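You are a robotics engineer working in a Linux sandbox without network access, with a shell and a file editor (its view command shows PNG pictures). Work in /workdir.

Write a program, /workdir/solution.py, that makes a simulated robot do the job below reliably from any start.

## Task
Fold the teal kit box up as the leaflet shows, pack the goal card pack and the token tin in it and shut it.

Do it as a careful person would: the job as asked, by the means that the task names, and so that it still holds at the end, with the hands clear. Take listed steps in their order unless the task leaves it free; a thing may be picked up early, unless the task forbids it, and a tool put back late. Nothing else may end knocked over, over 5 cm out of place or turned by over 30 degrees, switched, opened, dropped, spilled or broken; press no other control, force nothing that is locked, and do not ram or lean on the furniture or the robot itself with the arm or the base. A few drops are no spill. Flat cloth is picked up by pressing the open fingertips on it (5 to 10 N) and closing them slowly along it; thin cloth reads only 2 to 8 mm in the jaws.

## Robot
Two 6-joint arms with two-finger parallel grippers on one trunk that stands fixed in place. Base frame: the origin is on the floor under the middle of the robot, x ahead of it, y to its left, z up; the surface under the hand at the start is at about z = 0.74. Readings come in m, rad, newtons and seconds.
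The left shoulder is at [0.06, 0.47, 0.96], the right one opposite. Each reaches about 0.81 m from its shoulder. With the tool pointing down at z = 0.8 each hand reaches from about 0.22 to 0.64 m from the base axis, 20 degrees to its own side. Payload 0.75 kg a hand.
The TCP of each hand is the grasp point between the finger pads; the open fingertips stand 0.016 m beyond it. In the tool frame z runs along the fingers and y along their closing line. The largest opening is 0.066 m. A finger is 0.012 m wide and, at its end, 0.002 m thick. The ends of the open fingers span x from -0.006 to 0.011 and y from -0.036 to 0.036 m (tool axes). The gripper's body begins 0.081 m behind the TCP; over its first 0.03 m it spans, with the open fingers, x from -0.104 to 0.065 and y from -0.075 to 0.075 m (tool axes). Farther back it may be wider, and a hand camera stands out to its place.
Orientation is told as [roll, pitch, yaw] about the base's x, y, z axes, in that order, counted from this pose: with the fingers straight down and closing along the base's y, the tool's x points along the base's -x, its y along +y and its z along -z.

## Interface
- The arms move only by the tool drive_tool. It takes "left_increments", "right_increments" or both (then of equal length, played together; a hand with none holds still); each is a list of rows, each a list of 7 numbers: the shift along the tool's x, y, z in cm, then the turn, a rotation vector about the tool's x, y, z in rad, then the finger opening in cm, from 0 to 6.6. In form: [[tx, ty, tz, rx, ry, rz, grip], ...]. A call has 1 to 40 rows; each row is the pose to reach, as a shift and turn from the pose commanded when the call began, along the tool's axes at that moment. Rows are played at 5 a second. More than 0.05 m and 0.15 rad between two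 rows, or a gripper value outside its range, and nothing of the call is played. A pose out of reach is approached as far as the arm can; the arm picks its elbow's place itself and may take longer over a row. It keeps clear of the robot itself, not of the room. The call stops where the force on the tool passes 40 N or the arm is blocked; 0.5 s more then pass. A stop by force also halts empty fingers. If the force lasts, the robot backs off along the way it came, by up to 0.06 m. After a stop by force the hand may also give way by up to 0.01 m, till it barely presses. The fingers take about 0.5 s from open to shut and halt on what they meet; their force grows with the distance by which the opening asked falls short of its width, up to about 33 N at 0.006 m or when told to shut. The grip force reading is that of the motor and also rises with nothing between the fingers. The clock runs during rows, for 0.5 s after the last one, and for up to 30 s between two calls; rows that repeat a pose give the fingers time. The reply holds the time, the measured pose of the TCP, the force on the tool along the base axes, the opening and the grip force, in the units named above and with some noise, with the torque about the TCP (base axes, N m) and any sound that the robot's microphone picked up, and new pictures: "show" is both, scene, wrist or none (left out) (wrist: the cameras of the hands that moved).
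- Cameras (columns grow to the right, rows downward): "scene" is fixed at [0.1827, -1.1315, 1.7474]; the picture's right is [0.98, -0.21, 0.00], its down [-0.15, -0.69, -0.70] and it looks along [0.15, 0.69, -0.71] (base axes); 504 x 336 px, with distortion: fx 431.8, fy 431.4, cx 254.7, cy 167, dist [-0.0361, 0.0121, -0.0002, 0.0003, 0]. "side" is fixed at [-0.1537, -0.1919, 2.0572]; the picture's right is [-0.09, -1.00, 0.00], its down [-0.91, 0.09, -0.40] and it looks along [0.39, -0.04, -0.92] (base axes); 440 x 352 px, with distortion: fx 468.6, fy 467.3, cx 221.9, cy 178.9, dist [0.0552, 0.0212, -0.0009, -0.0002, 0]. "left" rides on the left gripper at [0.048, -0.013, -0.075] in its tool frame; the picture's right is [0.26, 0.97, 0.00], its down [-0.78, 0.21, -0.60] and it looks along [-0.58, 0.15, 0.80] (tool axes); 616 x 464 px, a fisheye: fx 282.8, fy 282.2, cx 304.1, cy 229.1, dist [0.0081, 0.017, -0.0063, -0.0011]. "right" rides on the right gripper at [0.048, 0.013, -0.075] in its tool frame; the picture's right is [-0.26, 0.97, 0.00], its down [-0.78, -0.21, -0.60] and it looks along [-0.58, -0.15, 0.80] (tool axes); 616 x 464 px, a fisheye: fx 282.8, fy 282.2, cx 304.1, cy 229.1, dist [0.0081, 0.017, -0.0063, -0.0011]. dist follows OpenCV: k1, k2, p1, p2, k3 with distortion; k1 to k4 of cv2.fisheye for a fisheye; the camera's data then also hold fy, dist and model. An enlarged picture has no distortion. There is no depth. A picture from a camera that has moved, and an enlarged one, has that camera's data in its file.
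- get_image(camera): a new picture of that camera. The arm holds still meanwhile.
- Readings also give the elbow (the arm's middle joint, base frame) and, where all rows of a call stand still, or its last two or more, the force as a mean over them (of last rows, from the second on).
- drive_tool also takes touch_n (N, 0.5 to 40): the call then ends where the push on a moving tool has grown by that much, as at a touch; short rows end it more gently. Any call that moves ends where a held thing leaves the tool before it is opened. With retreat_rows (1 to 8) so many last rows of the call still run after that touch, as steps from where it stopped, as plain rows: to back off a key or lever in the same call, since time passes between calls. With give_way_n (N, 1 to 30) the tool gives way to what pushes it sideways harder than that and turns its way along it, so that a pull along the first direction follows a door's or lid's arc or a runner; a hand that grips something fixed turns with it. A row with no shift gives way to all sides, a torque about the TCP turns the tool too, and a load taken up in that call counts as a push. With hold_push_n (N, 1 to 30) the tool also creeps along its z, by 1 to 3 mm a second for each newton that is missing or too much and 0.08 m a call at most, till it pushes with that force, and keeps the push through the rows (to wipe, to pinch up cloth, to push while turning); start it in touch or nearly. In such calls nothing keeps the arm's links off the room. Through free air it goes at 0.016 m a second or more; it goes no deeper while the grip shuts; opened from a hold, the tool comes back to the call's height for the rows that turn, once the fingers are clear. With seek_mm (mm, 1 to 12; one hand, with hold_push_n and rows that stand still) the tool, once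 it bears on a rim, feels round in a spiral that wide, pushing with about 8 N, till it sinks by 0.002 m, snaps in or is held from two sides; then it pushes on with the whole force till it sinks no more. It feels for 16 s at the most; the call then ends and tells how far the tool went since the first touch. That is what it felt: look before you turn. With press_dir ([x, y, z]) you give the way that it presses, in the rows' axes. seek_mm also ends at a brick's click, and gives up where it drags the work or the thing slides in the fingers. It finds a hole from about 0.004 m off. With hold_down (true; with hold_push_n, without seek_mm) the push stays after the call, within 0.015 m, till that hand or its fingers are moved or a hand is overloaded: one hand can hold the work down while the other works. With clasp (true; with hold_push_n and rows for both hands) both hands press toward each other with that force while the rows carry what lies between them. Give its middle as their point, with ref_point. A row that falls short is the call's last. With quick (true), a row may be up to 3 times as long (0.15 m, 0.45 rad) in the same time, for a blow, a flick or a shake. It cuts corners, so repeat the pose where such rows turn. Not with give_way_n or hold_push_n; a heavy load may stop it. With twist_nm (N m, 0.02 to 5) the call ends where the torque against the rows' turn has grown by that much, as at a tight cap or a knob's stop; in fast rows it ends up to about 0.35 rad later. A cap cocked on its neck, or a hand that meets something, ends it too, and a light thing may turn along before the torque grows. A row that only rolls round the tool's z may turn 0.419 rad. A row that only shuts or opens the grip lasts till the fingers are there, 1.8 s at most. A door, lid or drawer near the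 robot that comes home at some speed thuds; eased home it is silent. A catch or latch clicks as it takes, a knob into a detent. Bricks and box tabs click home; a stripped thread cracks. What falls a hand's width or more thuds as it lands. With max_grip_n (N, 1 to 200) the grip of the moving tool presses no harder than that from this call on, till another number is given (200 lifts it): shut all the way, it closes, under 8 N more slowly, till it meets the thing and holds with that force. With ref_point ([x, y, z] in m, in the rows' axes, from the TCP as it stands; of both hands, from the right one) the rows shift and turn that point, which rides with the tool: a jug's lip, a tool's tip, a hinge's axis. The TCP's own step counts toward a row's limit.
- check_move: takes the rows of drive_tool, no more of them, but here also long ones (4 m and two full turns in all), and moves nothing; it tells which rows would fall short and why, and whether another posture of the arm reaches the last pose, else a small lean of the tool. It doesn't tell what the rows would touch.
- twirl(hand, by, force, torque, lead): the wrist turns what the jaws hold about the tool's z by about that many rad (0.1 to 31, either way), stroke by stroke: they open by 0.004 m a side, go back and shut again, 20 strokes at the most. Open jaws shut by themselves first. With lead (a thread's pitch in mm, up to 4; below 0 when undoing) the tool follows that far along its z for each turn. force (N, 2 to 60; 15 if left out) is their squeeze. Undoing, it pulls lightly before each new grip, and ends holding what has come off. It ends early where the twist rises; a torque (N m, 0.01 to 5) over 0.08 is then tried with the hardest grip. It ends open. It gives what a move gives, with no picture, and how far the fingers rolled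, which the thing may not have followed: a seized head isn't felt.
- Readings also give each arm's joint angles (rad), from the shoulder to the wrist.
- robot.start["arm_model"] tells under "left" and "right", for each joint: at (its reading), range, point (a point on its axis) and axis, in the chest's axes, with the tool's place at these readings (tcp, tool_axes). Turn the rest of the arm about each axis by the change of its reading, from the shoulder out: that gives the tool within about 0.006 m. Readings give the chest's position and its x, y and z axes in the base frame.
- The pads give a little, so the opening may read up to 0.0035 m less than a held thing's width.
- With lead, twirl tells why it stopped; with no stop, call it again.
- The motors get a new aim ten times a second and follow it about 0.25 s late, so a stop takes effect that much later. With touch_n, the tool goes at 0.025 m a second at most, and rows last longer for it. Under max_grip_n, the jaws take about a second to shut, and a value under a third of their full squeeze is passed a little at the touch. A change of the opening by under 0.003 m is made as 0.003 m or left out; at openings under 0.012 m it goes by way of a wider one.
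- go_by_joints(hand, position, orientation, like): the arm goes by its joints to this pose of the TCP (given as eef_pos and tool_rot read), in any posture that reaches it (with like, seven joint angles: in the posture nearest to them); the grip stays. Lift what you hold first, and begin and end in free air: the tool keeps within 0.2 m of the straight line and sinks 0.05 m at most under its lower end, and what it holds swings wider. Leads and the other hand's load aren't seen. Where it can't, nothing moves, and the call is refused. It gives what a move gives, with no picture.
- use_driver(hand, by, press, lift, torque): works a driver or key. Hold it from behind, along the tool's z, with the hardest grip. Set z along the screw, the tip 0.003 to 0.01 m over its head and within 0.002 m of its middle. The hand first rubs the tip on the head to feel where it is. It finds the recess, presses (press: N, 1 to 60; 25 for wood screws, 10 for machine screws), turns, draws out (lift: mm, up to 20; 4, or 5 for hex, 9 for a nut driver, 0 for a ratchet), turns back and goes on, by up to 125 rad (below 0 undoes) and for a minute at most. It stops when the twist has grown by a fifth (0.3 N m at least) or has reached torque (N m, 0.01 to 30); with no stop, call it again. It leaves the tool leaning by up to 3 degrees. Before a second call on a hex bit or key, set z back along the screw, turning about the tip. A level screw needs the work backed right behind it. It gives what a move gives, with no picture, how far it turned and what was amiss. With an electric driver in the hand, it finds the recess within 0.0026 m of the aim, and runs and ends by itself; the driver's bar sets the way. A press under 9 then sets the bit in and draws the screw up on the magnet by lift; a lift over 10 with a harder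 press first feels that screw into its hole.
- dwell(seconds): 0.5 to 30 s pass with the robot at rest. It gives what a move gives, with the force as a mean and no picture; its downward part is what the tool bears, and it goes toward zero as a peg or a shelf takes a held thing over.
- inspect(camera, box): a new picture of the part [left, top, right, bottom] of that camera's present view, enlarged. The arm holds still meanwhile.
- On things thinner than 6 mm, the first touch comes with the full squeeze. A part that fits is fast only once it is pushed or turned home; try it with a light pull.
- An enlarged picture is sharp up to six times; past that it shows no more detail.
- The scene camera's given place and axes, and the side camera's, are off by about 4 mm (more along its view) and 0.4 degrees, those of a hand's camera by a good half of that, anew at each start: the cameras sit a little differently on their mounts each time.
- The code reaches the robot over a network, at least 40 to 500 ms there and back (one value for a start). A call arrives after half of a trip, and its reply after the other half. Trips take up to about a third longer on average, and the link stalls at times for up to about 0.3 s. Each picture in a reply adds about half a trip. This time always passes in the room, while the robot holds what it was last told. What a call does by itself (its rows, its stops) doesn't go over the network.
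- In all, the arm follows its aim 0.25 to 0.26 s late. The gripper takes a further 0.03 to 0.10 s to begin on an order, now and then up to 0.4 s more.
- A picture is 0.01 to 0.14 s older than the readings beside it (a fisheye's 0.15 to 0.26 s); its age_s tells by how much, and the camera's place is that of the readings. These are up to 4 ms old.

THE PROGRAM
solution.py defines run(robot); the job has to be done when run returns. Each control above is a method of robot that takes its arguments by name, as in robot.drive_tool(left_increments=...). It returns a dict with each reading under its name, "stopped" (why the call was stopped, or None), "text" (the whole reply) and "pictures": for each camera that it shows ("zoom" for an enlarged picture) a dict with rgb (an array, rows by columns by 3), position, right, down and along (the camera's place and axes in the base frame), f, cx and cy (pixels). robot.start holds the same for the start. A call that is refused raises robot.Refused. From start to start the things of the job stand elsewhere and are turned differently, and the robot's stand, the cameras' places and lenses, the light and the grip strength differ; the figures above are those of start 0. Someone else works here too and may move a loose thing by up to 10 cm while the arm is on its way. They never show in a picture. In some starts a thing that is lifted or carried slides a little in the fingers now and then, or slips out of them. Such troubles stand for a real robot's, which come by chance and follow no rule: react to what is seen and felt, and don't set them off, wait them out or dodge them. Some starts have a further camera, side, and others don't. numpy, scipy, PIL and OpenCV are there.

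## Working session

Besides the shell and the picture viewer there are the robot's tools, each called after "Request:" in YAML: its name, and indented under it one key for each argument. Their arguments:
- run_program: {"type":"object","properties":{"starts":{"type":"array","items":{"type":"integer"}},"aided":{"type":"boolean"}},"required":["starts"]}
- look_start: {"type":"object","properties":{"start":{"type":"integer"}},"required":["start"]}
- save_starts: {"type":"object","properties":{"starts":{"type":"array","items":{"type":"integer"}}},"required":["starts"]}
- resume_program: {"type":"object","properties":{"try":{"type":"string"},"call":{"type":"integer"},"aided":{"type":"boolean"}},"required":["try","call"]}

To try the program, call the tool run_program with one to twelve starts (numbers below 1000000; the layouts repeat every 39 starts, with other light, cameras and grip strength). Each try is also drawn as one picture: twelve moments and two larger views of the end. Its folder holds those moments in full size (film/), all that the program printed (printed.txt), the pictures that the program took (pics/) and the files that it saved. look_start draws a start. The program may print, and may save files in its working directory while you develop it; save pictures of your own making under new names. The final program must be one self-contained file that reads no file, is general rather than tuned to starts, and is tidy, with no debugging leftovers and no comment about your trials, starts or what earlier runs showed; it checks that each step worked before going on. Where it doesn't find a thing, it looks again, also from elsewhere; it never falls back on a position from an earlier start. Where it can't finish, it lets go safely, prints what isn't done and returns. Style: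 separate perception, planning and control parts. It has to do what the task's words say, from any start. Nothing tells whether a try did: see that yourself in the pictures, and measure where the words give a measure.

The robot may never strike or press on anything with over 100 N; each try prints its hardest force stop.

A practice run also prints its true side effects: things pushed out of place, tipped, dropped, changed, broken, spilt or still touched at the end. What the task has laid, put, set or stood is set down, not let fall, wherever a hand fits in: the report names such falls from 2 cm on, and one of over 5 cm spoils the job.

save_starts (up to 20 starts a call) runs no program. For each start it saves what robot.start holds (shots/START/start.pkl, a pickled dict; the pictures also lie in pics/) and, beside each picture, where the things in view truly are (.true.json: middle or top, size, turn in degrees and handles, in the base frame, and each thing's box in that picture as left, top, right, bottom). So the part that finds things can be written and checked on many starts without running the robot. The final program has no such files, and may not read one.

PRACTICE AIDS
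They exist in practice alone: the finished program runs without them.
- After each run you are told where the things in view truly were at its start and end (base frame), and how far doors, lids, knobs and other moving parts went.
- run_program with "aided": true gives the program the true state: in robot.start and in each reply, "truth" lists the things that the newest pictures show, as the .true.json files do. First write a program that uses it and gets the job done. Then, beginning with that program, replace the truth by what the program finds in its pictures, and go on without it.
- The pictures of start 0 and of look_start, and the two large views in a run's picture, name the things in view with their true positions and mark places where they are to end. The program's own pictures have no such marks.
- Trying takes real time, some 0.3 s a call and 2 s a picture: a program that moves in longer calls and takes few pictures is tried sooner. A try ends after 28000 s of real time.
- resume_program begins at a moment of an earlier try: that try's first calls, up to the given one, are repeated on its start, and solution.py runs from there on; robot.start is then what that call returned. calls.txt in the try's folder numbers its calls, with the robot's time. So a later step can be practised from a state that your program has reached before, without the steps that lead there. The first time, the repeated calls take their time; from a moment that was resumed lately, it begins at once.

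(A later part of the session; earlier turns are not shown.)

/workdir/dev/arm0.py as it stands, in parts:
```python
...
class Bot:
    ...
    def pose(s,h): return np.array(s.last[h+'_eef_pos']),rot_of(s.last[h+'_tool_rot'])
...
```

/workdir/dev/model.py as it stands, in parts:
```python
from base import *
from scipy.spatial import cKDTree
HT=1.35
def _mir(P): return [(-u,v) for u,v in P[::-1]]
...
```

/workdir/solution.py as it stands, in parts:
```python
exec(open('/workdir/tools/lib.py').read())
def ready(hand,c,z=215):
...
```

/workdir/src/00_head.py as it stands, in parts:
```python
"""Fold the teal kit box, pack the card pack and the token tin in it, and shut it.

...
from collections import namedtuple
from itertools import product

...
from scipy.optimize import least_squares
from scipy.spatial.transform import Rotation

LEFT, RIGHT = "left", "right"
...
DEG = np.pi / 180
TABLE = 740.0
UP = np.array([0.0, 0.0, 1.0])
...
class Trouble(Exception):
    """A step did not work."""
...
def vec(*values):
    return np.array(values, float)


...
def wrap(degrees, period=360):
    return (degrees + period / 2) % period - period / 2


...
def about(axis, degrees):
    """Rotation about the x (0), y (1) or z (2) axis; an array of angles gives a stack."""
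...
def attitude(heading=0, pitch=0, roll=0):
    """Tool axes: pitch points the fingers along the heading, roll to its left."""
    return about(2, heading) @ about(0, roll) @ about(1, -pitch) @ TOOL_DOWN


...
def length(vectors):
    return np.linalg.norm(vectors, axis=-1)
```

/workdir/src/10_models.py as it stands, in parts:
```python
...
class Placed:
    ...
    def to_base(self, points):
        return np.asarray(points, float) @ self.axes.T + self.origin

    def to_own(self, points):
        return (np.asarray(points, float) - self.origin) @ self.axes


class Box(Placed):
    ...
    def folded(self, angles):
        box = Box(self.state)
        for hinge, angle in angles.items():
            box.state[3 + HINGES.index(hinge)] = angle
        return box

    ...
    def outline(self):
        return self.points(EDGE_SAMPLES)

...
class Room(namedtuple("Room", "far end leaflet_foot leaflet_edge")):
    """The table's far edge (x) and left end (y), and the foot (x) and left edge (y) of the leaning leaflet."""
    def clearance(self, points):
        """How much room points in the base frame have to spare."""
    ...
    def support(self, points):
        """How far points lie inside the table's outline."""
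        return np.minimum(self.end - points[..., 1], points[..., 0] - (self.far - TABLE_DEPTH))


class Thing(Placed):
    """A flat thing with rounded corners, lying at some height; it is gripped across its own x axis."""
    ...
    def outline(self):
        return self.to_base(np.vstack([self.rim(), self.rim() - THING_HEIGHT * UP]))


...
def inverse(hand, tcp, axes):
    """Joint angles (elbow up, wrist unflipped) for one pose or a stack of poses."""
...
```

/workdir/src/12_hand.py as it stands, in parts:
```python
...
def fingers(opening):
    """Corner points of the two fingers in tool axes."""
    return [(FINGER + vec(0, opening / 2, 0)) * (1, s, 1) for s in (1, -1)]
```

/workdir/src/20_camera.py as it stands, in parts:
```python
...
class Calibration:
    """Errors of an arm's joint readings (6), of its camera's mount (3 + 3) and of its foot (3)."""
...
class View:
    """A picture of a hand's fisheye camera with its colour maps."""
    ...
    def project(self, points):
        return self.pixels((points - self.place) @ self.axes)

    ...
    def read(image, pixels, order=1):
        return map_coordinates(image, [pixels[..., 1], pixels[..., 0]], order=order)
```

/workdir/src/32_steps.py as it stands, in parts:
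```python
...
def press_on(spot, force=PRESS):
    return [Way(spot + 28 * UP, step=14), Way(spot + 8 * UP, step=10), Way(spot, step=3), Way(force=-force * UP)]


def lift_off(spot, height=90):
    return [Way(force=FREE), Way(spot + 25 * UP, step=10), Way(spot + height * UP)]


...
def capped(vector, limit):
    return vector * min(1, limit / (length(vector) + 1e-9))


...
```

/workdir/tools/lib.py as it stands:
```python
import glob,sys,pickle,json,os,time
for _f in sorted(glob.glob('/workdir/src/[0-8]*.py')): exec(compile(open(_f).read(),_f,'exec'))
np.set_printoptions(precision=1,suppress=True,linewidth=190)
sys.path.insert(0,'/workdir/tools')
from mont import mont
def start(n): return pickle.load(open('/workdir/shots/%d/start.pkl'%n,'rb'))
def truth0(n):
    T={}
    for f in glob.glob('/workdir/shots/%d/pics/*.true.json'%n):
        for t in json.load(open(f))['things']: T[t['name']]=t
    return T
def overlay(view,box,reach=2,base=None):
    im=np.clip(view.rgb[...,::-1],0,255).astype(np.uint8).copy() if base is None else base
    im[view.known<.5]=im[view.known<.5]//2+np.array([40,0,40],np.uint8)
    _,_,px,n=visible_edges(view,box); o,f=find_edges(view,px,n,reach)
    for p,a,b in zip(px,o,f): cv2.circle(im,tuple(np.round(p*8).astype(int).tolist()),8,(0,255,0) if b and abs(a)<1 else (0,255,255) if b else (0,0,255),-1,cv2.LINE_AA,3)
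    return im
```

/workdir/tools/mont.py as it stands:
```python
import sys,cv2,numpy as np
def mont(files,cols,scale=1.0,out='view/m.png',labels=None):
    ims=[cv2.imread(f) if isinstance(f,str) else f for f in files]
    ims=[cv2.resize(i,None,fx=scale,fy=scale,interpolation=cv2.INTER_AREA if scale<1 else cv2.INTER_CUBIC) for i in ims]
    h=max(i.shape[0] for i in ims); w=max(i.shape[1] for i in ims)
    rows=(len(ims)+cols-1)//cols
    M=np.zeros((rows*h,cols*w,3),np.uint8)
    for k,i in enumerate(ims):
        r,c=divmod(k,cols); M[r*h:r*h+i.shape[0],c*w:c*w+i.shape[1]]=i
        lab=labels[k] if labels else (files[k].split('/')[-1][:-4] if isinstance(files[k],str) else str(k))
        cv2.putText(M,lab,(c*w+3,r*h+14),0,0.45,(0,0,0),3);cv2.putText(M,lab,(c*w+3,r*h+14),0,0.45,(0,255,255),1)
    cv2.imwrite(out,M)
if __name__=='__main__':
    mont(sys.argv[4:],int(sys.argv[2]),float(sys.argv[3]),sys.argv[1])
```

```bash
cd /workdir && cat > src/33_stages.py <<'EOF'
class Stage(namedtuple("Stage", "name step supports goals peak", defaults=(None,))):
    """A fold: its moves, the points of the box that need table under them, and (least, aim, most) for hinges.

    The first of the goals is the hinge that the step bends up to the peak angle, if it has one.
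    """

    def act(self, hands, more=0):
        return self.step(hands) if self.peak is None else self.step(hands, peak=min(self.peak + more, 185))

    def expected(self, box):
        return box.folded({hinge: aim for hinge, (_, aim, _) in self.goals.items()})

    def done(self, box):
        return all(least <= box[hinge] <= most for hinge, (least, _, most) in self.goals.items())


def make_stages():
    """The folds in the leaflet's order. Creases of the lid can only be bent while the back wall lies flat."""
    floor, tipped = [(84, 80), (-84, 80)], [(0, 165), (80, 120), (-80, 120)]
    stages = [Stage("crease the lid", crease_lid, [(-55, 115), (0, 150)], {"lid": (17, 24, 45)}, 72)]
    stages += [Stage(f"raise the {name} side", partial(fold_side, s=s), tipped, {name + " side": (74, 82, 98)}, 158)
               for s, name in SIDE_NAME.items()]
    for f, goal, peak in ((1, (82, 88, 105), 165), (-1, (70, 81, 95), 155)):
        stages += [Stage(f"turn in the {name} {END_NAME[f]} ear", partial(fold_ear, s=s, f=f), [(40, 105), (-40, 105)],
                         {f"{name} {END_NAME[f]} ear": goal}, peak) for s, name in SIDE_NAME.items()]
    stages += [
        Stage("crease the inner wall", crease_inner_wall, tipped, {"inner wall": (35, 54, 130)}),
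        Stage("lock the front wall", lock_front, tipped,
              {"front wall": (82, 90, 98), "wall top": (55, 80, 110), "inner wall": (75, 100, 125),
               "far front ear": (0, 90, 180), "near front ear": (0, 90, 180)})]
    stages += [Stage(f"turn in the {SIDE_NAME[s]} wing", partial(fold_wing, s=s), [(80, 235), (-80, 235)],
                     {SIDE_NAME[s] + " wing": (85, 91, 115)}, 172) for s in (-1, 1)]
    return stages + [
        Stage("turn in the flap", fold_flap, [(70, 250), (-70, 250)], {"flap": (48, 60, 80)}, 113),
        Stage("raise the back wall", raise_back_wall, floor, {"back wall": (28, 43, 95)}),
        Stage("shut the lid", shut_lid, floor, {"back wall": (82, 89, 98), "lid": (85, 92, 105), "flap": (60, 88, 120)})]


STAGES = make_stages()


# ======================================================================================
# Planning: the hands' moves for shifting things
# ======================================================================================

GRIP_FORCE = 10.0
HOVER = 75.0

Hold = namedtuple("Hold", "hand way grips")
Hold.__doc__ = "How a hand takes something, in that thing's own frame: between the fingers, or pressing on it."


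def fingertip(pitch):
    return TIP if pitch == 0 else HEEL if pitch > 0 else TOE


def holds_on_box():
    """Ways to press both fingertips on the box's floor."""
    return [Hold(hand, Way(vec(u, 15 * s * abs(heading) / 90, 2), attitude(-s * heading, pitch), fingertip(pitch), 56), False)
            for hand, s in ((LEFT, 1), (RIGHT, -1)) for u in (-22, 0, 22)
            for heading, pitch in ((0, 0), (0, 15), (90, 0), (90, 20), (60, 20))]


def holds_on_top(thing):
    """Ways to press both fingertips on a thing's top."""
    return [Hold(hand, Way((thing.base + THING_HEIGHT - 1) * UP, attitude(heading, pitch), HEEL, 30), False)
            for hand in HANDS for heading in ([0] if thing.round else range(0, 180, 30)) for pitch in (15, 35, 50)]


def grips_on(thing):
    """Ways to take a thing between the fingers."""
    return [Hold(hand, Way((thing.base + 5 + 0.06 * abs(pitch)) * UP, attitude(90, pitch), (3, 0, 15), OPEN), True)
            for hand in HANDS for pitch in (-15, 0, 15, 28)]


def hover(hold):
    return hold.way._replace(at=hold.way.at + HOVER * UP)


def between_places(first, last, step=10.0):
    count = int(max(length(last[:2] - first[:2]), 1.5 * abs(last[2] - first[2])) / step) + 2
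    return np.linspace(first, last, count)


def ridden(work, hold, place, **changes):
    """The waypoint that takes the held work to a place."""
    moved = work.moved(place)
    return Way(work.to_own(moved.to_base(hold.way.at)), work.axes.T @ moved.axes @ hold.way.axes, **changes)


def slide(hands, hold, place, force):
    """Press on the work and slide it over the table to a place."""
    work, hand = hands.work, hold.hand
    hands.go(hand, *press_on(hold.way.at, force))
    last = ridden(work, hold, place)
    pull = 0.3 * force * capped(last.at - hold.way.at, 10) / 10
    hands.go(hand, *[ridden(work, hold, p, force=pull - force * UP) for p in between_places(work.place, place)], Way(rows=2))
    pull = pull + capped(hands.missing(hand) * (1, 1, 0), 2)
    hands.go(hand, Way(force=pull - force * UP, rows=3), Way(force=-force * UP, rows=2), *lift_off(last.at, HOVER))


def transfer(hands, hold, route, base):
    """Grip the work, carry it along a route of (x, y, yaw, height) and set it down on a surface at height base."""
    work, hand, at = hands.work, hold.hand, hold.way.at

    def carried_to(place, height, step):
        way = ridden(work, hold, place, step=step)
        return way._replace(at=way.at + (height - work.base) * UP)

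    hands.go(hand, Way(at + 25 * UP, step=14), Way(at, step=6), Way(rows=2))
    hands.go(hand, Way(grip=SHUT, rows=6), max_grip_n=GRIP_FORCE)
    if abs(hands.width(hand) + 1.5 - 2 * work.half[0]) > 5:
        hands.go(hand, Way(grip=OPEN, rows=3), Way(at + HOVER * UP, step=12), max_grip_n=200)
        raise Trouble(f"the fingers missed the {work.name}")
    hands.holding = hand
    place = route[-1, :3]
    hands.go(hand, *[carried_to(row[:3], row[3], 14) for row in route], Way(rows=2),
             carried_to(place, base + 8, 8), carried_to(place, base - 1, 2), Way(rows=2))
    hands.holding = None
    hands.go(hand, Way(grip=min(2 * work.half[0] + 9, OPEN), rows=4), carried_to(place, base + 25, 5),
             carried_to(place, base + HOVER, 14), max_grip_n=200)
EOF
cat > src/34_planner.py <<'EOF'
# ======================================================================================
# Planning: where on the table each step can be done
# ======================================================================================

PLACES = np.array(list(product(np.arange(250, 461, 14), np.arange(-200, 181, 14), np.arange(-42, 43, 6))), float)
SPOTS = np.array(list(product(np.arange(260, 641, 20), np.arange(-440, 321, 20), np.arange(0, 360, 30))), float)
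HOPELESS = -12.0


class Rehearsal(Mover):
    """Records the poses of a step without a robot."""

    def __init__(self, work):
        super().__init__()
        self.work, self.poses = work, {hand: [] for hand in HANDS}

    def play(self, paths, **_):
        for hand, path in paths.items():
            self.poses[hand] += path
            self.pose[hand] = path[-1]

    def approach(self, **ways):
        self.play({hand: [self.goal(self.pose[hand], way)] for hand, way in ways.items()})

    def tip(self, hand):
        return self.aim(hand)

    def width(self, hand):
        return self.pose[hand].grip

    def missing(self, _):
        return np.zeros(3)


def thinned(rows, cell):
    """The indices of one row for each occupied cell."""
    return np.unique(np.round(rows / cell), axis=0, return_index=True)[1]


def hand_points(pose):
    ribs = [np.linspace(finger[:4], finger[4:], 4).reshape(-1, 3) for finger in fingers(pose.grip)]
    return np.vstack([*ribs, GRIPPER_BODY]) @ pose.axes.T + pose.tcp


def reach_margin(hand, tcp, axes):
    """How far poses are from the arm's limits, at 3 mm for a degree."""
    joints = inverse(hand, tcp, axes) / DEG
    low, high = vec(-170, -100, 22, -168, 13, -168), vec(170, 67, 160, 168, 122, 168)
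    return 3 * np.minimum(joints - low, high - joints).min(-1)


def carried(points, places):
    """Points that ride with the work, for each of its places (x, y, yaw)."""
    moved = points @ about(2, -places[:, 2]) + np.c_[places[:, :2], np.zeros(len(places))][:, None]
    return moved.astype(np.float32)


class Walls:
    """The box as an obstacle: its panels from some height up."""

    def __init__(self, box, lowest=8):
        points = np.vstack([box.points(), box.outline()])
        self.tree = cKDTree(points[points[:, 2] > TABLE + lowest])

    def distance(self, points):
        return np.minimum(self.tree.query(points, distance_upper_bound=50)[0], 50)


class Demand:
    """What moves ask of the work's place: reach for the arms, free room, and table under some of its points."""

    def __init__(self, step, work, supports=((0, 0),), solid=True):
        rehearsal = Rehearsal(work.moved((0, 0, 0)))
        step(rehearsal)
        self.poses, cloud = {}, [rehearsal.work.outline()] if solid else []
        for hand, poses in rehearsal.poses.items():
            if poses:
                tcp, axes = np.array([pose.tcp for pose in poses]), np.array([pose.axes for pose in poses])
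                keep = thinned(np.c_[tcp, 200 * axes[..., 2], 100 * axes[..., 0]], 30)
                self.poses[hand] = tcp[keep], axes[keep]
                cloud += [hand_points(pose) for pose in poses]
        cloud = np.vstack(cloud)
        self.cloud = cloud[thinned(cloud, 16 if solid else 1)]
        self.low = self.cloud[self.cloud[:, 2] < TABLE + 45]
        self.supports = np.array([(*point, TABLE) for point in supports], float)

    @classmethod
    def of_hold(cls, hold, work):
        def step(hands):
            hands.approach(**{hold.hand: hold.way})
            hands.approach(**{hold.hand: hover(hold)})
        return cls(step, work, solid=False)

    def margins(self, places, room, obstacles=()):
        """The least room to spare at each place."""
        turns = about(2, places[:, 2])[:, None]
        margins = np.min([reach_margin(hand, carried(tcp, places), turns @ axes).min(1)
                          for hand, (tcp, axes) in self.poses.items()], 0)
        margins = np.minimum(margins, room.support(carried(self.supports, places)).min(1))
        good = margins > HOPELESS
        margins[good] = np.minimum(margins[good], room.clearance(carried(self.cloud, places[good])).min(1))
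        return self.among(margins, places, obstacles)

    def among(self, margins, places, obstacles):
        margins = margins.copy()
        for obstacle in obstacles:
            good = margins > HOPELESS
            points, spare = (self.cloud, 2) if isinstance(obstacle, Walls) else (self.low, 6)
            margins[good] = np.minimum(margins[good], obstacle.distance(carried(points, places[good])).min(1) - spare)
        return margins


def alike(thing, place):
    """All places at which the thing lies just the same."""
    return np.array([place + (0, 0, turn) for turn in range(0, 360, 30 if thing.round else 180)])


def toward(first, last):
    """The last place, with its yaw counted the short way from the first."""
    return vec(*last[:2], first[2] + wrap(last[2] - first[2]))


Shift = namedtuple("Shift", "margin thing hold place base")
Shift.__doc__ = "A planned shift: the thing (turned as the hold needs it), and the place and height where it ends."


class Planner:
    """Chooses places for the box, and ways to get it and the other things where they are needed."""

    def __init__(self, room):
        self.room, self.demands, self.maps = room, {}, {}
        box = Box()
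        for stage in STAGES:
            self.demands[stage.name] = Demand(stage.act, box, stage.supports)
            self.maps[stage.name] = self.demands[stage.name].margins(PLACES, room)
            box = stage.expected(box)

    def margins(self, stage, things):
        return self.demands[stage.name].among(self.maps[stage.name], PLACES, things)

    def margin(self, stage, place, things):
        return self.demands[stage.name].margins(place[None], self.room, things)[0]

    def suits(self, stage, place, things):
        """Whether the box can stay where it is."""
        margin = self.margin(stage, place, things)
        return margin >= 4 or margin >= self.margins(stage, things).max() - 8

    def station(self, stages, place, things):
        """A place that suits the first stage and as many as possible of those after it."""
        score = self.margins(stages[0], things)
        wanted = min(14, score.max() - 3)
        for stage in stages[1:]:
            both = np.minimum(score, self.margins(stage, things))
            if both.max() < wanted:
                break
            score = both
        return PLACES[(np.minimum(score, 30) - 0.02 * length((PLACES - place) * (1, 1, 2))).argmax()]

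    def in_the_way(self, stages, box, things):
        """The thing that lies on the box or leaves too little room for one of the stages, if any."""
        for thing in things:
            if thing.distance(box.points()).min() < 2:
                return thing
        for stage in stages:
            free = self.maps[stage.name].max()
            if things and self.margins(stage, things).max() < min(free - 6, 7):
                return min(things, key=lambda thing: self.margins(stage, [thing]).max())
        return None

    def box_hold(self, box, place, things):
        """The best hold for sliding the box to a place, with its margin."""
        path, walls = between_places(box.place, place, 30), Walls(box.moved((0, 0, 0)))

        def margin(hold):
            demand = Demand.of_hold(hold, box)
            return min(demand.margins(path, self.room, things).min(), 5 * (walls.distance(demand.cloud).min() - 2), 25) \
                - 0.05 * length(hold.way.at)

        return max(((margin(hold), hold) for hold in holds_on_box()), key=lambda pair: pair[0])

    def parking(self, stages, box, thing, others):
        """For each spot, how well a thing there keeps out of the way of the stages."""
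        clouds, place = [box.outline(), box.points()], box.place
        for i, stage in enumerate(stages):
            if not self.suits(stage, place, []):
                place = self.station(stages[i:], place, [])
            clouds.append(carried(self.demands[stage.name].low, place[None])[0])
        tree = cKDTree(np.vstack(clouds)[:, :2])
        rims = carried(thing.rim(count=12), SPOTS)[..., :2]
        return np.minimum(tree.query(rims)[0].min(1), tree.query(SPOTS[:, :2])[0] - min(thing.half)) / 2 - 4

    def shift(self, thing, values, box, others):
        """The best way to get a thing to a spot, given the value of each spot."""
        obstacles = [Walls(box), *others]
        flat = Thing.moved(thing, (0, 0, 0), 0)
        values = np.minimum(values, self.lying(flat, SPOTS, box, others))
        spots, values = SPOTS[values > values.max() - 25], values[values > values.max() - 25]
        options = []
        for hold in grips_on(thing) + holds_on_top(thing) * (thing.base == 0):
            demand, starts = Demand.of_hold(hold, thing), alike(thing, thing.place)
            at_starts = demand.margins(starts, self.room, obstacles)
            if at_starts.max() > HOPELESS:
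                at_spots = np.minimum(values, demand.margins(spots, self.room, obstacles))
                for start, at_start in zip(starts, at_starts):
                    turns = np.abs(wrap(spots[:, 2] - start[2]))
                    scores = np.minimum(at_spots, min(at_start, 20)) - 0.015 * length(spots[:, :2] - start[:2]) \
                        - 0.03 * turns - 99 * (turns > (100 if hold.grips else 65))
                    options += [(scores[i], hold, demand, start, toward(start, spots[i])) for i in np.argsort(-scores)[:6]]
        best = None
        for score, hold, demand, start, place in sorted(options, key=lambda option: -option[0])[:300]:
            if best and best.margin >= score:
                break
            path = between_places(start, place, 25)
            on_the_way = demand.margins(path, self.room, obstacles * (not hold.grips)).min()
            if not hold.grips:
                lying = self.lying(flat, path, box, others)
                on_the_way = min(on_the_way, 5 * (lying.min() - min(lying[0], 0)) + 20)
            if not best or min(score, on_the_way) > best.margin:
                best = Shift(min(score, on_the_way), thing.moved(start), hold, place, 0.0)
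        return best

    def lying(self, thing, places, box, others):
        """The room that a thing would have round it on the table."""
        rims = carried(thing.moved((0, 0, 0)).outline()[48::3], places)
        return np.min([self.room.clearance(rims), self.room.support(rims) - 10,
                       *[obstacle.distance(rims) - 14 for obstacle in (Walls(box, 0), *others)]], 0).min(1)

    def packings(self, thing, target, box, others):
        """Holds that can set a thing down at its target in the box: margin, hold and place."""
        obstacles, inside = [Walls(box), *others], thing.moved(target, CARD)
        places = alike(thing, target)
        for hold, inside_hold in zip(grips_on(thing), grips_on(inside)):
            demand = Demand.of_hold(inside_hold, inside)
            margins = demand.margins(places, self.room)
            margins = np.minimum(margins, 4 * demand.among(np.full(len(places), 50.0), places, obstacles))
            yield from ((margin, hold, place) for margin, place in zip(margins, places) if margin > 0)

    def packing(self, thing, target, box, others):
        """The best way to pack a thing from where it lies."""
        best, starts = None, alike(thing, thing.place)
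        for margin, hold, place in self.packings(thing, target, box, others):
            demand = Demand.of_hold(hold, thing)
            for start, at_start in zip(starts, demand.margins(starts, self.room, [Walls(box), *others])):
                end = toward(start, place)
                score = min(margin, at_start, 20) - 0.02 * abs(end[2] - start[2]) - 0.04 * tilt(hold)
                if not best or score > best.margin:
                    score = min(score, demand.margins(self.route(start, end, box, others)[:, :3], self.room).min() + 6)
                if not best or score > best.margin:
                    best = Shift(score, thing.moved(start), hold, end, CARD)
        return best

    def staging(self, thing, target, box, others):
        """For each spot, how well a thing could be packed from there."""
        values, flat = np.full(len(SPOTS), -99.0), thing.moved((0, 0, 0), 0)
        best = {}
        for margin, hold, _ in self.packings(flat, target, box, others):
            best[id(hold)] = max(margin, best.get(id(hold), (0,))[0]), hold
        for margin, hold in best.values():
            margins = Demand.of_hold(hold, flat).margins(SPOTS, self.room, [Walls(box), *others])
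            values = np.maximum(values, np.minimum(margins - 8, margin))
        values = values.reshape(-1, 12)
        return np.max([np.roll(values, k, 1) for k in range(0, 12, 1 if thing.round else 6)], 0).ravel()

    @staticmethod
    def route(start, end, box, others):
        """Rows of (x, y, yaw, height) that keep a carried thing low, and clear of the lid and all else."""
        corners = [start, end]
        u, v, _ = box.to_own((*start[:2], TABLE))
        if v > 30 and u > FLOOR_U and length(end[:2] - box.place[:2]) < FLOOR_U:
            corners.insert(1, vec(*box.to_base((150, 10, 0))[:2], (start[2] + end[2]) / 2))
        places = np.vstack([between_places(a, b, 14) for a, b in zip(corners, corners[1:])])
        points = np.vstack([box.points(), box.outline(), *[other.outline() for other in others]])
        points = points[points[:, 2] < TABLE + 50]
        near = length(places[:, None, :2] - points[:, :2]) < 78
        return np.c_[places, 11 + np.where(near, points[:, 2] - TABLE, 0).max(1)]


def tilt(hold):
    return np.arccos(-hold.way.axes[2, 2]) / DEG
EOF
python - <<'EOF'
p='/workdir/src/00_head.py'; s=open(p).read()
s=s.replace("from itertools import product","from functools import partial\nfrom itertools import product").replace("from scipy.spatial.transform","from scipy.spatial import cKDTree\nfrom scipy.spatial.transform")
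open(p,'w').write(s)
EOF
cat >> tools/lib.py <<'EOF'
LAY=[(640,225),(650,245),(645,225),(670,280),(600,280),(590,285),(705,210),(700,180),(595,290),(595,345),(600,280),(690,220),(730,270),(650,210),(645,340),(650,275),(595,335),(700,220),(700,140),(645,335)]
def room0(n): f,e=LAY[n]; return Room(f,e,f-215,e-480)
def place_of(t): return vec(*np.array(t['centre'][:2])*1000,t['yaw'])
def things0(n): T=truth0(n); return [t.moved(place_of(T[t.name])) for t in(PACK,TIN)]
EOF
cat > /tmp/t2.py <<'EOF'
exec(open('/workdir/tools/lib.py').read())
I=lambda a: ' '.join('%d'%round(x) for x in a)
def show(s): return '%s %s %s p%d (%s)->(%s) m%d'%(s.thing.name[-4:],s.hold.hand[0],'grip' if s.hold.grips else 'press',tilt(s.hold),I(s.thing.place),I(s.place),s.margin)
for n in map(int,sys.argv[1:]):
    t0=time.time(); P=Planner(room0(n)); th=things0(n); box=Box(place_of(truth0(n)['teal kit box'])); out=[]
    for i,st in enumerate(STAGES):
        if st.name=='shut the lid':
            done=[]
            for k,u in((0,27),(1,-38)):
                target=vec(*box.to_base((u,0,0))[:2],box.place[2]); oth=[th[1-k]]
                for _ in range(3):
                    s=P.packing(th[k],target,box,oth)
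                    if s and s.margin>0: out.append('PACK '+show(s)); th[k]=s.thing.moved(s.place,CARD); break
                    s=P.shift(th[k],P.staging(th[k],target,box,oth),box,oth)
                    if not s: out.append('NO WAY'); break
                    out.append('stage '+show(s)); th[k]=s.thing.moved(s.place)
            th=[]
        for _ in range(3 if i==0 else 0):
            t=P.in_the_way(STAGES[i:],box,th)
            if not t: break
            k=th.index(t); oth=[th[1-k]]; s=P.shift(t,P.parking(STAGES[i:],box,t,oth),box,oth); out.append('park '+show(s)); th[k]=s.thing.moved(s.place)
        if not P.suits(st,box.place,th):
            p=P.station(STAGES[i:],box.place,th); m,h=P.box_hold(box,p,th)
            sweep=min([t.distance(carried(box.moved((0,0,0)).outline(),between_places(box.place,p))).min() for t in th]+[99])
            box=box.moved(p); out.append('%d:(%s)m%d/%s%d/s%d'%(i,I(p),P.margin(st,p,th),h.hand[0],m,sweep))
        box=st.expected(box)
    print(n,'%.0fs'%(time.time()-t0),' | '.join(out))
EOF
export OMP_NUM_THREADS=1 OPENBLAS_NUM_THREADS=1; (python /tmp/t2.py 0 1 2 3 4 5 6 7 8 9 > /tmp/a.txt 2>&1 & python /tmp/t2.py 10 11 12 13 14 15 16 17 18 19 > /tmp/b.txt 2>&1; wait); cat /tmp/a.txt /tmp/b.txt
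```

```text
0 8s park pack r press p50 (554 -119 -78)->(560 -180 -90) m14 | 0:(348 -4 6)m20/r24/s26 | 1:(320 38 -24)m28/l24/s26 | 2:(390 10 18)m18/l24/s23 | 4:(362 24 -18)m35/l24/s23 | 6:(376 24 6)m29/l24/s39 | 7:(348 24 -6)m23/l24/s39 | 9:(334 -158 -36)m28/r24/s0 | 10:(376 -144 18)m32/r24/s13 | 12:(362 -144 6)m30/r24/s37 | stage pack r press p50 (560 -180 90)->(520 -140 90) m-51 | PACK pack r grip p14 (520 -140 90)->(389 -141 6) m8 | stage  tin l press p35 (527 25 -51)->(320 140 -90) m5 | PACK  tin r grip p27 (320 140 -30)->(324 -148 -84) m17
1 8s 0:(348 10 12)m19/l24/s9 | 1:(292 -46 -42)m26/r24/s11 | 2:(390 66 18)m14/l24/s1 | 4:(348 66 -18)m30/l24/s20 | 6:(376 38 6)m29/l24/s33 | 7:(348 10 -6)m26/l24/s31 | 9:(334 -102 -24)m33/r24/s1 | 10:(334 -116 6)m17/r24/s27 | stage pack r press p35 (555 -123 13)->(500 -120 60) m-4 | PACK pack r grip p0 (500 -120 60)->(361 -113 6) m18 | stage  tin l press p50 (516 104 283)->(520 -80 300) m4 | PACK  tin r grip p14 (520 -80 450)->(296 -120 276) m15
2 10s 0:(348 38 0)m28/l24/s44 | 1:(320 38 -24)m28/l24/s44 | 2:(390 52 18)m14/l24/s20 | 4:(376 52 -18)m47/l24/s20 | 6:(390 52 6)m30/l24/s36 | 7:(348 -74 -12)m19/l24/s36 | 10:(376 -88 18)m32/r24/s48 | 12:(376 -88 6)m31/r24/s48 | stage pack r press p50 (571 -126 -87)->(340 -260 -90) m-39 | PACK pack r grip p0 (340 -260 90)->(403 -85 6) m18 | stage  tin l press p50 (547 -4 -6)->(500 120 0) m-1 | stage  tin l grip p0 (500 120 90)->(500 140 90) m16 | stage  tin l grip p14 (500 140 390)->(500 140 390) m16
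3 14s park pack l press p50 (513 -21 -144)->(600 60 -120) m6 | 0:(348 52 6)m22/l24/s21 | 1:(320 94 -18)m27/l24/s32 | 2:(432 24 30)m20/l24/s26 | 5:(348 38 0)m36/l24/s26 | 6:(390 38 12)m34/l24/s40 | 7:(348 -74 -12)m19/l24/s14 | 10:(348 -102 6)m23/r24/s25 | stage pack l press p50 (600 60 -120)->(440 220 -90) m-131 | stage pack l grip p14 (440 220 -90)->(440 220 -90) m20 | stage pack l grip p14 (440 220 -90)->(440 220 -90) m20 | stage  tin l grip p14 (527 134 34)->(520 140 30) m16 | stage  tin l grip p14 (520 140 30)->(520 140 30) m16 | stage  tin l grip p14 (520 140 30)->(520 140 30) m16
4 11s park  tin l press p14 (456 125 -83)->(260 -340 -90) m-42 | park pack r press p50 (482 -78 2)->(540 -120 -30) m-5 | 0:(362 52 6)m28/l24/s46 | 1:(306 108 -30)m24/l24/s46 | 2:(404 94 18)m27/l24/s33 | 3:(292 52 -6)m3/l24/s33 | 4:(348 94 -24)m30/l24/s99 | 6:(376 66 6)m29/l24/s49 | 7:(306 -4 -6)m16/l24/s49 | 8:(334 80 -6)m17/l24/s99 | 9:(320 -74 -18)m22/l24/s99 | 10:(362 -74 18)m18/r24/s39 | 12:(334 -74 0)m31/r24/s39 | stage pack r press p50 (540 -120 -30)->(440 120 0) m-11 | stage pack l press p35 (440 120 180)->(420 160 180) m19 | stage pack l grip p14 (420 160 360)->(420 160 360) m20 | PACK  tin r grip p14 (260 -340 -60)->(296 -74 -60) m19
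5 7s park  tin r grip p27 (443 92 -47)->(300 -300 -90) m-4 | park pack r grip p27 (485 -62 -56)->(280 -400 -30) m-27 | 0:(362 52 6)m23/l16/s99 | 1:(306 108 -30)m19/l24/s99 | 2:(404 94 18)m31/l24/s99 | 3:(306 66 0)m0/l24/s99 | 4:(348 94 -24)m30/l24/s99 | 6:(390 52 6)m34/l24/s99 | 7:(306 38 -6)m15/l24/s99 | 8:(334 94 -6)m14/l24/s99 | 9:(320 -74 -18)m15/l24/s99 | 10:(376 -74 24)m19/r24/s99 | 11:(334 -60 0)m32/r24/s99 | PACK pack r grip p0 (280 -400 -30)->(361 -60 -180) m11 | PACK  tin r grip p0 (300 -300 -90)->(296 -60 -90) m20
6 8s 0:(348 24 -6)m16/r24/s75 | 2:(418 10 12)m28/l24/s48 | 5:(404 -18 -6)m30/r24/s43 | 9:(348 -102 -18)m30/r24/s34 | 10:(334 -102 0)m35/r24/s43 | stage pack r press p50 (624 -110 -146)->(540 -100 -90) m-24 | PACK pack r grip p14 (540 -100 -90)->(361 -102 0) m17 | stage  tin l press p35 (584 71 -53)->(540 -20 -60) m11 | PACK  tin r grip p27 (540 -20 -30)->(296 -102 90) m16
7 7s 0:(362 -46 6)m30/r24/s38 | 1:(334 -18 -18)m30/r24/s35 | 2:(418 -32 12)m24/r24/s30 | 5:(390 -18 0)m26/r24/s30 | 9:(334 -130 -30)m31/r24/s5 | 10:(334 -130 0)m30/r24/s26 | stage pack r press p50 (629 -67 11)->(560 -160 -30) m11 | PACK pack r grip p27 (560 -160 -30)->(361 -130 0) m18 | stage  tin l press p35 (546 45 288)->(540 -20 300) m12 | PACK  tin r grip p27 (540 -20 330)->(296 -130 450) m16
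8 8s park  tin l grip p0 (463 113 203)->(540 -140 210) m-39 | park pack l grip p27 (476 -55 15)->(320 -340 0) m-45 | 0:(348 66 6)m22/l23/s84 | 1:(320 122 -30)m24/l24/s84 | 2:(404 94 18)m34/l24/s72 | 3:(292 52 -6)m3/l24/s70 | 4:(348 94 -24)m30/l24/s99 | 6:(390 52 6)m34/l24/s41 | 7:(306 24 -6)m15/l24/s41 | 8:(334 94 -6)m16/l24/s99 | 9:(320 -60 -18)m14/l24/s99 | 10:(376 -60 24)m19/r24/s48 | 11:(334 -60 0)m32/r24/s48 | PACK pack r grip p14 (320 -340 0)->(361 -60 -180) m1 | stage  tin r press p50 (540 -140 330)->(480 -80 330) m-10 | PACK  tin r grip p14 (480 -80 450)->(296 -60 270) m12
9 8s park  tin l press p50 (437 200 11)->(540 180 0) m3 | park pack r press p50 (518 20 57)->(260 -300 60) m-206 | 0:(334 94 6)m5/l23/s59 | 1:(320 178 -30)m23/l24/s39 | 2:(404 122 18)m27/l24/s36 | 3:(292 52 -6)m3/l24/s36 | 4:(334 136 -24)m17/l24/s36 | 6:(376 66 6)m26/l24/s36 | 7:(306 52 -6)m10/l24/s54 | 9:(306 -46 -30)m8/l24/s40 | 10:(348 -46 18)m10/r24/s53 | 12:(334 -4 -6)m32/r24/s81 | PACK pack r grip p14 (260 -300 60)->(361 -7 -6) m18 | stage  tin l press p50 (540 180 0)->(460 240 0) m0 | PACK  tin l grip p27 (460 240 210)->(296 0 234) m5
10 7s park pack r grip p14 (504 -24 80)->(280 -360 30) m-17 | 0:(348 52 12)m19/l24/s25 | 1:(306 108 -30)m24/l24/s25 | 2:(390 52 18)m20/l24/s27 | 3:(292 52 -6)m3/l24/s27 | 4:(348 94 -24)m30/l24/s49 | 6:(376 66 6)m29/l24/s38 | 7:(306 -4 -6)m16/l24/s38 | 8:(334 80 -6)m17/l24/s74 | 9:(320 -74 -30)m20/l24/s6 | 10:(362 -74 18)m18/r24/s15 | 12:(334 -74 0)m31/r24/s83 | PACK pack r grip p14 (280 -360 30)->(361 -74 0) m16 | stage  tin l press p50 (524 87 361)->(460 180 360) m2 | PACK  tin l grip p27 (460 180 570)->(296 -74 600) m1
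11 10s 0:(334 38 -6)m15/r24/s66 | 2:(418 38 18)m23/l24/s27 | 5:(362 10 6)m28/l24/s27 | 9:(334 -102 -18)m34/r24/s40 | 10:(362 -102 6)m29/r24/s40 | stage pack r press p35 (598 -99 -1)->(540 -100 -30) m-2 | PACK pack r grip p14 (540 -100 -30)->(389 -99 6) m18 | stage  tin l press p35 (567 51 -57)->(540 80 -60) m16 | stage  tin l grip p14 (540 80 30)->(540 80 30) m16 | stage  tin l grip p14 (540 80 30)->(540 80 30) m16
12 10s 0:(362 52 -12)m21/l24/s19 | 2:(432 52 12)m34/l24/s51 | 5:(376 -4 6)m32/l24/s51 | 9:(348 -102 -18)m30/r24/s90 | 10:(362 -102 0)m30/r24/s99 | stage pack l press p50 (624 149 -155)->(580 140 -150) m10 | stage pack l grip p14 (580 140 30)->(580 140 30) m11 | stage pack l grip p14 (580 140 30)->(580 140 30) m11 | stage  tin r press p35 (620 -99 15)->(580 -100 0) m9 | PACK  tin r grip p27 (580 -100 270)->(324 -102 270) m18
13 9s 0:(348 10 0)m24/l24/s27 | 1:(320 24 -24)m28/l24/s27 | 2:(390 -74 18)m18/r24/s23 | 4:(362 52 -18)m30/r24/s23 | 6:(376 -32 6)m29/l24/s35 | 7:(348 -74 -12)m19/r24/s35 | 10:(334 -116 6)m17/r24/s35 | stage pack l press p50 (572 99 211)->(500 140 210) m12 | stage pack l grip p14 (500 140 390)->(500 120 390) m19 | stage pack l grip p14 (500 120 390)->(500 120 390) m20 | PACK  tin r grip p14 (529 -65 109)->(296 -120 -54) m13
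14 8s 0:(334 94 6)m8/l24/s1 | 1:(306 150 -24)m27/l24/s37 | 2:(390 52 18)m12/l24/s18 | 4:(334 136 -18)m17/l24/s18 | 6:(376 66 12)m26/l24/s24 | 7:(334 38 -6)m19/l24/s32 | 9:(320 -74 -18)m22/r24/s30 | 10:(334 -60 12)m16/r24/s30 | 12:(334 -18 0)m31/r24/s85 | stage pack l press p50 (545 61 -17)->(400 240 0) m0 | PACK pack l grip p0 (400 240 0)->(361 -18 0) m20 | PACK  tin l grip p27 (529 213 228)->(296 -18 240) m1
15 11s park pack r press p50 (526 -70 264)->(560 -140 240) m12 | 0:(334 38 6)m8/l24/s20 | 1:(292 38 -42)m26/l24/s0 | 2:(376 24 18)m6/l24/s-2 | 4:(362 38 -36)m31/l24/s-6 | 6:(418 10 -12)m28/l24/s35 | 7:(348 -60 -12)m17/l24/s27 | 9:(334 -102 -24)m30/r24/s38 | 10:(362 -74 18)m21/r24/s41 | 12:(362 -88 6)m30/r24/s49 | stage pack r press p35 (560 -140 240)->(520 -80 270) m-12 | PACK pack r grip p14 (520 -80 450)->(389 -85 366) m8 | stage  tin l grip p14 (477 193 107)->(480 200 120) m16 | stage  tin l grip p14 (480 200 120)->(480 200 120) m16 | stage  tin l grip p14 (480 200 120)->(480 200 120) m16
16 8s park pack r grip p27 (485 20 -40)->(300 -300 0) m-34 | park  tin l press p50 (480 189 350)->(540 -80 330) m-13 | 0:(334 94 6)m8/l23/s73 | 1:(306 164 -30)m25/l24/s74 | 2:(404 122 18)m27/l24/s42 | 3:(292 52 -6)m3/l24/s39 | 4:(348 136 -24)m30/l24/s99 | 6:(376 66 6)m29/l24/s42 | 7:(306 52 -6)m14/l24/s42 | 9:(306 -46 -24)m8/l24/s99 | 10:(362 -46 18)m8/r24/s47 | 12:(334 -18 -6)m34/r24/s47 | PACK pack r grip p14 (300 -300 180)->(361 -21 354) m13 | stage  tin l press p50 (540 -80 330)->(300 -140 330) m-42 | PACK  tin r grip p0 (300 -140 540)->(296 -14 624) m18
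17 6s 0:(362 -4 6)m32/r24/s47 | 1:(334 10 -18)m30/l24/s53 | 2:(418 38 12)m20/l24/s25 | 5:(404 -18 -6)m17/l24/s25 | 9:(348 -102 -18)m30/r24/s67 | 10:(334 -102 0)m30/r24/s91 | PACK pack r grip p14 (563 -149 -30)->(361 -102 0) m12 | stage  tin r press p35 (609 -46 15)->(560 -40 0) m-8 | PACK  tin r grip p27 (560 -40 300)->(296 -102 450) m15
18 5s 0:(362 -74 12)m33/r24/s40 | 1:(348 -60 -18)m33/r24/s40 | 2:(418 -46 12)m16/r24/s22 | 5:(390 -60 0)m25/r24/s22 | 9:(404 -144 -6)m35/r24/s45 | 10:(334 -144 0)m30/r24/s45 | stage pack r press p50 (601 -222 -164)->(560 -260 -150) m18 | PACK pack r grip p27 (560 -260 -150)->(361 -144 -180) m18 | PACK  tin r grip p27 (567 -105 320)->(296 -144 450) m16
19 9s park pack l press p50 (522 83 146)->(580 40 210) m-13 | 0:(334 94 6)m8/l24/s68 | 1:(320 150 -24)m28/l24/s68 | 2:(404 66 24)m21/l24/s32 | 4:(348 122 -18)m30/l24/s32 | 6:(376 66 6)m29/l24/s55 | 7:(334 38 -6)m19/l24/s71 | 9:(320 -74 -24)m23/r24/s34 | 10:(362 -60 18)m18/r24/s34 | 12:(348 -32 0)m30/r24/s99 | stage pack l press p50 (580 40 210)->(460 220 210) m1 | PACK pack l grip p27 (460 220 210)->(375 -32 180) m18 | stage  tin l press p50 (578 197 -5)->(500 220 0) m13 | PACK  tin l grip p27 (500 220 210)->(310 -32 240) m15
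```

```bash
cd /workdir && python - <<'EOF'
p='src/34_planner.py'; s=open(p).read()
s=s.replace('''        values = np.minimum(values, self.lying(flat, SPOTS, box, others))
        spots, values = SPOTS[values > values.max() - 25], values[values > values.max() - 25]
''','''        values = np.minimum(np.minimum(values, 14), self.lying(flat, SPOTS, box, others))
        spots, values = SPOTS[values > HOPELESS], values[values > HOPELESS]
''').replace("flat = Thing.moved(thing, (0, 0, 0), 0)","flat = thing.moved((0, 0, 0), 0)")
s=s.replace('''    def station(self, stages, place, things):
        """A place that suits the first stage and as many as possible of those after it."""
''','''    def station(self, stages, box, things):
        """A place that suits the first stage and as many as possible of those after it, with a free way to it."""
''').replace('''        return PLACES[(np.minimum(score, 30) - 0.02 * length((PLACES - place) * (1, 1, 2))).argmax()]
''','''        score = np.minimum(score, 26) - 0.02 * length(PLACES[:, :2] - box.place[:2]) - 0.08 * np.abs(PLACES[:, 2])
        outline = box.moved((0, 0, 0)).outline()[::3]

        def way_there(i):
            swept = carried(outline, between_places(box.place, PLACES[i], 20)[1:])
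            return min(self.room.clearance(swept).min(), *[thing.distance(swept).min() - 6 for thing in things], 0)

        return PLACES[max(np.argsort(-score)[:80], key=lambda i: score[i] + way_there(i))]
''')
s=s.replace('''        clouds, place = [box.outline(), box.points()], box.place
        for i, stage in enumerate(stages):
            if not self.suits(stage, place, []):
                place = self.station(stages[i:], place, [])
            clouds.append(carried(self.demands[stage.name].low, place[None])[0])
''','''        clouds = [box.outline(), box.points()]
        for i, stage in enumerate(stages):
            if not self.suits(stage, box.place, []):
                box = box.moved(self.station(stages[i:], box, []))
            clouds.append(carried(self.demands[stage.name].low, box.place[None])[0])
''').replace("def parking(self, stages, box, thing, others):","def parking(self, stages, box, thing):").replace("min(free - 6, 7)","min(free - 6, 3)")
open(p,'w').write(s)
p='src/33_stages.py'; s=open(p).read()
s=s.replace('''        Stage("shut the lid",''','''        Stage("pack the box", reach_in, floor, {}),
        Stage("shut the lid",''').replace('''def make_stages():''','''def reach_in(hands):
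    """Stands for packing when the box's place is chosen: either hand can reach the whole floor."""
    for u in (-40, 30):
        hands.approach(**{hand: Way((u, 0, 8), attitude(), TIP, OPEN) for hand in HANDS})


def make_stages():''')
open(p,'w').write(s)
p='/tmp/t2.py'; s=open(p).read()
s=s.replace("P.parking(STAGES[i:],box,t,oth)","P.parking(STAGES[i:],box,t)").replace("P.station(STAGES[i:],box.place,th)","P.station(STAGES[i:],box,th)").replace("box=box.moved(p); out.append('%d:(%s)m%d/%s%d/s%d'%(i,I(p),P.margin(st,p,th),h.hand[0],m,sweep))","box=box.moved(p); mm=P.margin(st,p,th); out.append('%d:(%s)m%d/%s%d/s%d'%(i,I(p),mm,h.hand[0],m,sweep) if min(mm,m,sweep)<6 else str(i))")
s=s.replace("' | '.join","'|'.join").replace("'%s %s %s p%d (%s)->(%s) m%d'%(s.thing.name[-4:],s.hold.hand[0],'grip' if s.hold.grips else 'press',tilt(s.hold),I(s.thing.place),I(s.place),s.margin)","'%s %s%s%d %sm%d'%(s.thing.name[-3:],s.hold.hand[0],'g' if s.hold.grips else 'p',tilt(s.hold),'' if s.base else '(%s)>(%s)'%(I(s.thing.place),I(s.place)),s.margin)")
open(p,'w').write(s)
EOF
cat > /tmp/par.sh <<'EOF'
export OMP_NUM_THREADS=1 OPENBLAS_NUM_THREADS=1; (python $1 0 1 2 3 4 5 6 7 8 9 > /tmp/a.txt 2>&1 & python $1 10 11 12 13 14 15 16 17 18 19 > /tmp/b.txt 2>&1; wait); cat /tmp/a.txt /tmp/b.txt
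EOF
bash /tmp/par.sh /tmp/t2.py
```

```text
0 8s 0|1|2|4|6|7|9|10|12|stage ack rp50 (554 -119 -78)>(520 -120 -90)m13|PACK ack rg27 m9|PACK tin lg27 m1
1 8s 0|1|2|4|6|7|9:(334 -102 -18)m26/r24/s5|10|13|stage ack rp50 (555 -123 -167)>(480 -160 -150)m8|PACK ack rg27 m10|PACK tin lg27 m1
2 9s 0|1|2|4|6|7|10|12|stage ack rp50 (571 -126 -87)>(520 -120 -90)m13|PACK ack rg27 m14|stage tin rp50 (547 -4 24)>(520 -20 30)m2|PACK tin rg27 m9
3 7s 0|2:(376 -32 18)m4/l24/s9|4|6|7|9|10|13|PACK ack lg27 m8|PACK tin lg14 m15
4 10s park tin lp50 (456 125 7)>(540 120 0)m4|park ack rp50 (482 -78 182)>(520 -120 180)m8|0|1|2|3:(292 52 -6)m3/l24/s25|4|6|7|8|9|10|12|stage ack rp50 (520 -120 180)>(360 -140 210)m0|PACK ack rg0 m18|stage tin lp50 (540 120 0)>(480 140 0)m0|PACK tin lg27 m0
5 12s park tin lp50 (443 92 13)>(540 100 0)m-1|park ack rp50 (485 -62 -56)>(520 -120 -60)m5|0|1|2|3:(306 66 0)m0/l24/s33|4|6|7|8|9|10|12|stage ack rp50 (520 -120 -60)>(340 -140 -30)m0|PACK ack rg0 m16|stage tin lp50 (540 100 0)>(480 80 0)m0|stage tin lg14 (480 80 90)>(360 220 60)m7|PACK tin lg14 m18
6 7s 0|2|5|9|10|13|stage ack rp50 (624 -110 -146)>(540 -160 -150)m12|PACK ack rg0 m19|PACK tin lg27 m3
7 7s 0|1|2|5|9|10|13|stage ack rp50 (629 -67 11)>(540 -120 0)m12|PACK ack rg14 m19|PACK tin lg27 m3
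8 10s park tin lp50 (463 113 353)>(540 120 360)m3|park ack rp50 (476 -55 195)>(520 -120 180)m7|0|1|2|3:(292 52 -6)m3/l24/s33|4|6|7|8|9|10|12|stage ack rp50 (520 -120 180)>(340 -140 210)m0|PACK ack rg0 m19|stage tin lp50 (540 120 360)>(480 140 360)m0|PACK tin lg27 m0
9 13s park tin lp50 (437 200 11)>(540 200 0)m3|park ack rp50 (518 20 -123)>(540 -40 -150)m-2|0:(334 94 6)m5/l23/s29|1|2|3:(292 52 -6)m3/l24/s13|4|6|7|9|10:(320 -32 12)m4/l24/s46|11|stage ack lp50 (540 -40 -150)>(480 -40 -150)m-9|PACK ack lg27 m1|stage tin lp50 (540 200 0)>(480 220 0)m4|stage tin lg14 (480 220 90)>(460 220 90)m13|stage tin lg14 (460 220 90)>(460 220 90)m14
10 10s park ack rp50 (504 -24 -100)>(520 -140 -120)m7|0|1|2|3:(292 52 -6)m3/l24/s20|4|6|7|8|9|10|12|stage ack rp50 (520 -140 -120)>(480 -80 -90)m1|PACK ack rg27 m1|stage tin lp50 (524 87 391)>(480 60 360)m0|PACK tin lg27 m1
11 7s 0|2|5|9|10|13|stage ack rp50 (598 -99 -1)>(520 -120 0)m12|PACK ack rg14 m19|PACK tin lg27 m4
12 9s 0|2|5|9|10|13|stage ack lp35 (624 149 -155)>(580 140 -150)m10|PACK ack lg27 m18|stage tin rp35 (620 -99 15)>(580 -100 0)m9|PACK tin rg27 m15
13 7s 0|1|2|4|6|7|10|13|stage ack lp50 (572 99 211)>(520 140 210)m1|PACK ack lg27 m8|PACK tin rg27 m7
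14 8s 0:(334 94 6)m8/l24/s1|1|2|4|6|7|9|10|12|stage ack lp35 (545 61 -17)>(520 20 -30)m1|PACK ack rg27 m8|PACK tin lg27 m1
15 9s park ack rp50 (526 -70 264)>(560 -140 240)m12|0|1:(292 -46 -42)m26/l24/s5|2|4|6|7|9|10|12|stage ack rp50 (560 -140 240)>(380 -160 270)m0|PACK ack rg0 m18|PACK tin lg14 m15
16 10s park ack rp50 (485 20 -40)>(520 -80 -90)m-2|park tin lp50 (480 189 350)>(540 180 360)m3|0|1|2|3:(292 52 -6)m3/l24/s15|4|6|7|9|10|12|stage ack lp50 (520 -80 -90)>(480 -40 -90)m2|PACK ack rg27 m1|stage tin lp50 (540 180 360)>(480 200 360)m1|PACK tin lg27 m1
17 8s 0|1|2|5|9|10|13|PACK ack rg14 m12|stage tin rp50 (609 -46 15)>(560 -60 0)m12|PACK tin rg27 m10
18 6s 0|1|2|5|9|10|13|stage ack rp50 (601 -222 -164)>(560 -220 -150)m12|PACK ack rg14 m14|PACK tin rg14 m12
19 11s 0|1|2|4|6|7|9:(320 -88 -42)m20/r24/s-3|10:(348 -60 12)m16/r24/s2|12|stage ack lp35 (522 83 146)>(500 100 120)m5|PACK ack lg14 m0|stage tin lp50 (578 197 -5)>(520 240 0)m12|PACK tin lg27 m3
```

```bash
cd /workdir && cat > /tmp/t3.py <<'EOF'
exec(open('/workdir/tools/lib.py').read())
import warnings; warnings.simplefilter('ignore')
SV=pickle.load(open('/tmp/surveys.pkl','rb'))
def survey(n):
    P,err,place=SV[n]; st=pickle.load(open('/workdir/runs/047_start%d/survey.pkl'%n,'rb'))[0]
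    cal={h:Calibration(h,st) for h in HANDS}
    for h in HANDS: cal[h].errors=err[h]
    return [View(p,cal[h]) for h,p in P],Box(place)
if __name__=='__main__':
    ims=[]
    for n in SV:
        V,b=survey(n); X,Y=np.meshgrid(np.arange(780,150,-3.),np.arange(420,-420,-3.),indexing='ij'); G=np.dstack([X,Y,X*0+TABLE]); A=[]
        for v in V:
            px=v.project(G); c=np.dstack([v.read(v.rgb[...,k],px) for k in range(3)]); c[v.read(v.known,px)<.99]=np.nan; A.append(c)
        ims.append(np.nan_to_num(np.nanmedian(A,0))[...,::-1].astype(np.uint8))
    mont(ims,4,1.2,'view/m.png',[str(n) for n in SV])
EOF
python /tmp/t3.py
```

```text
(no output)
```

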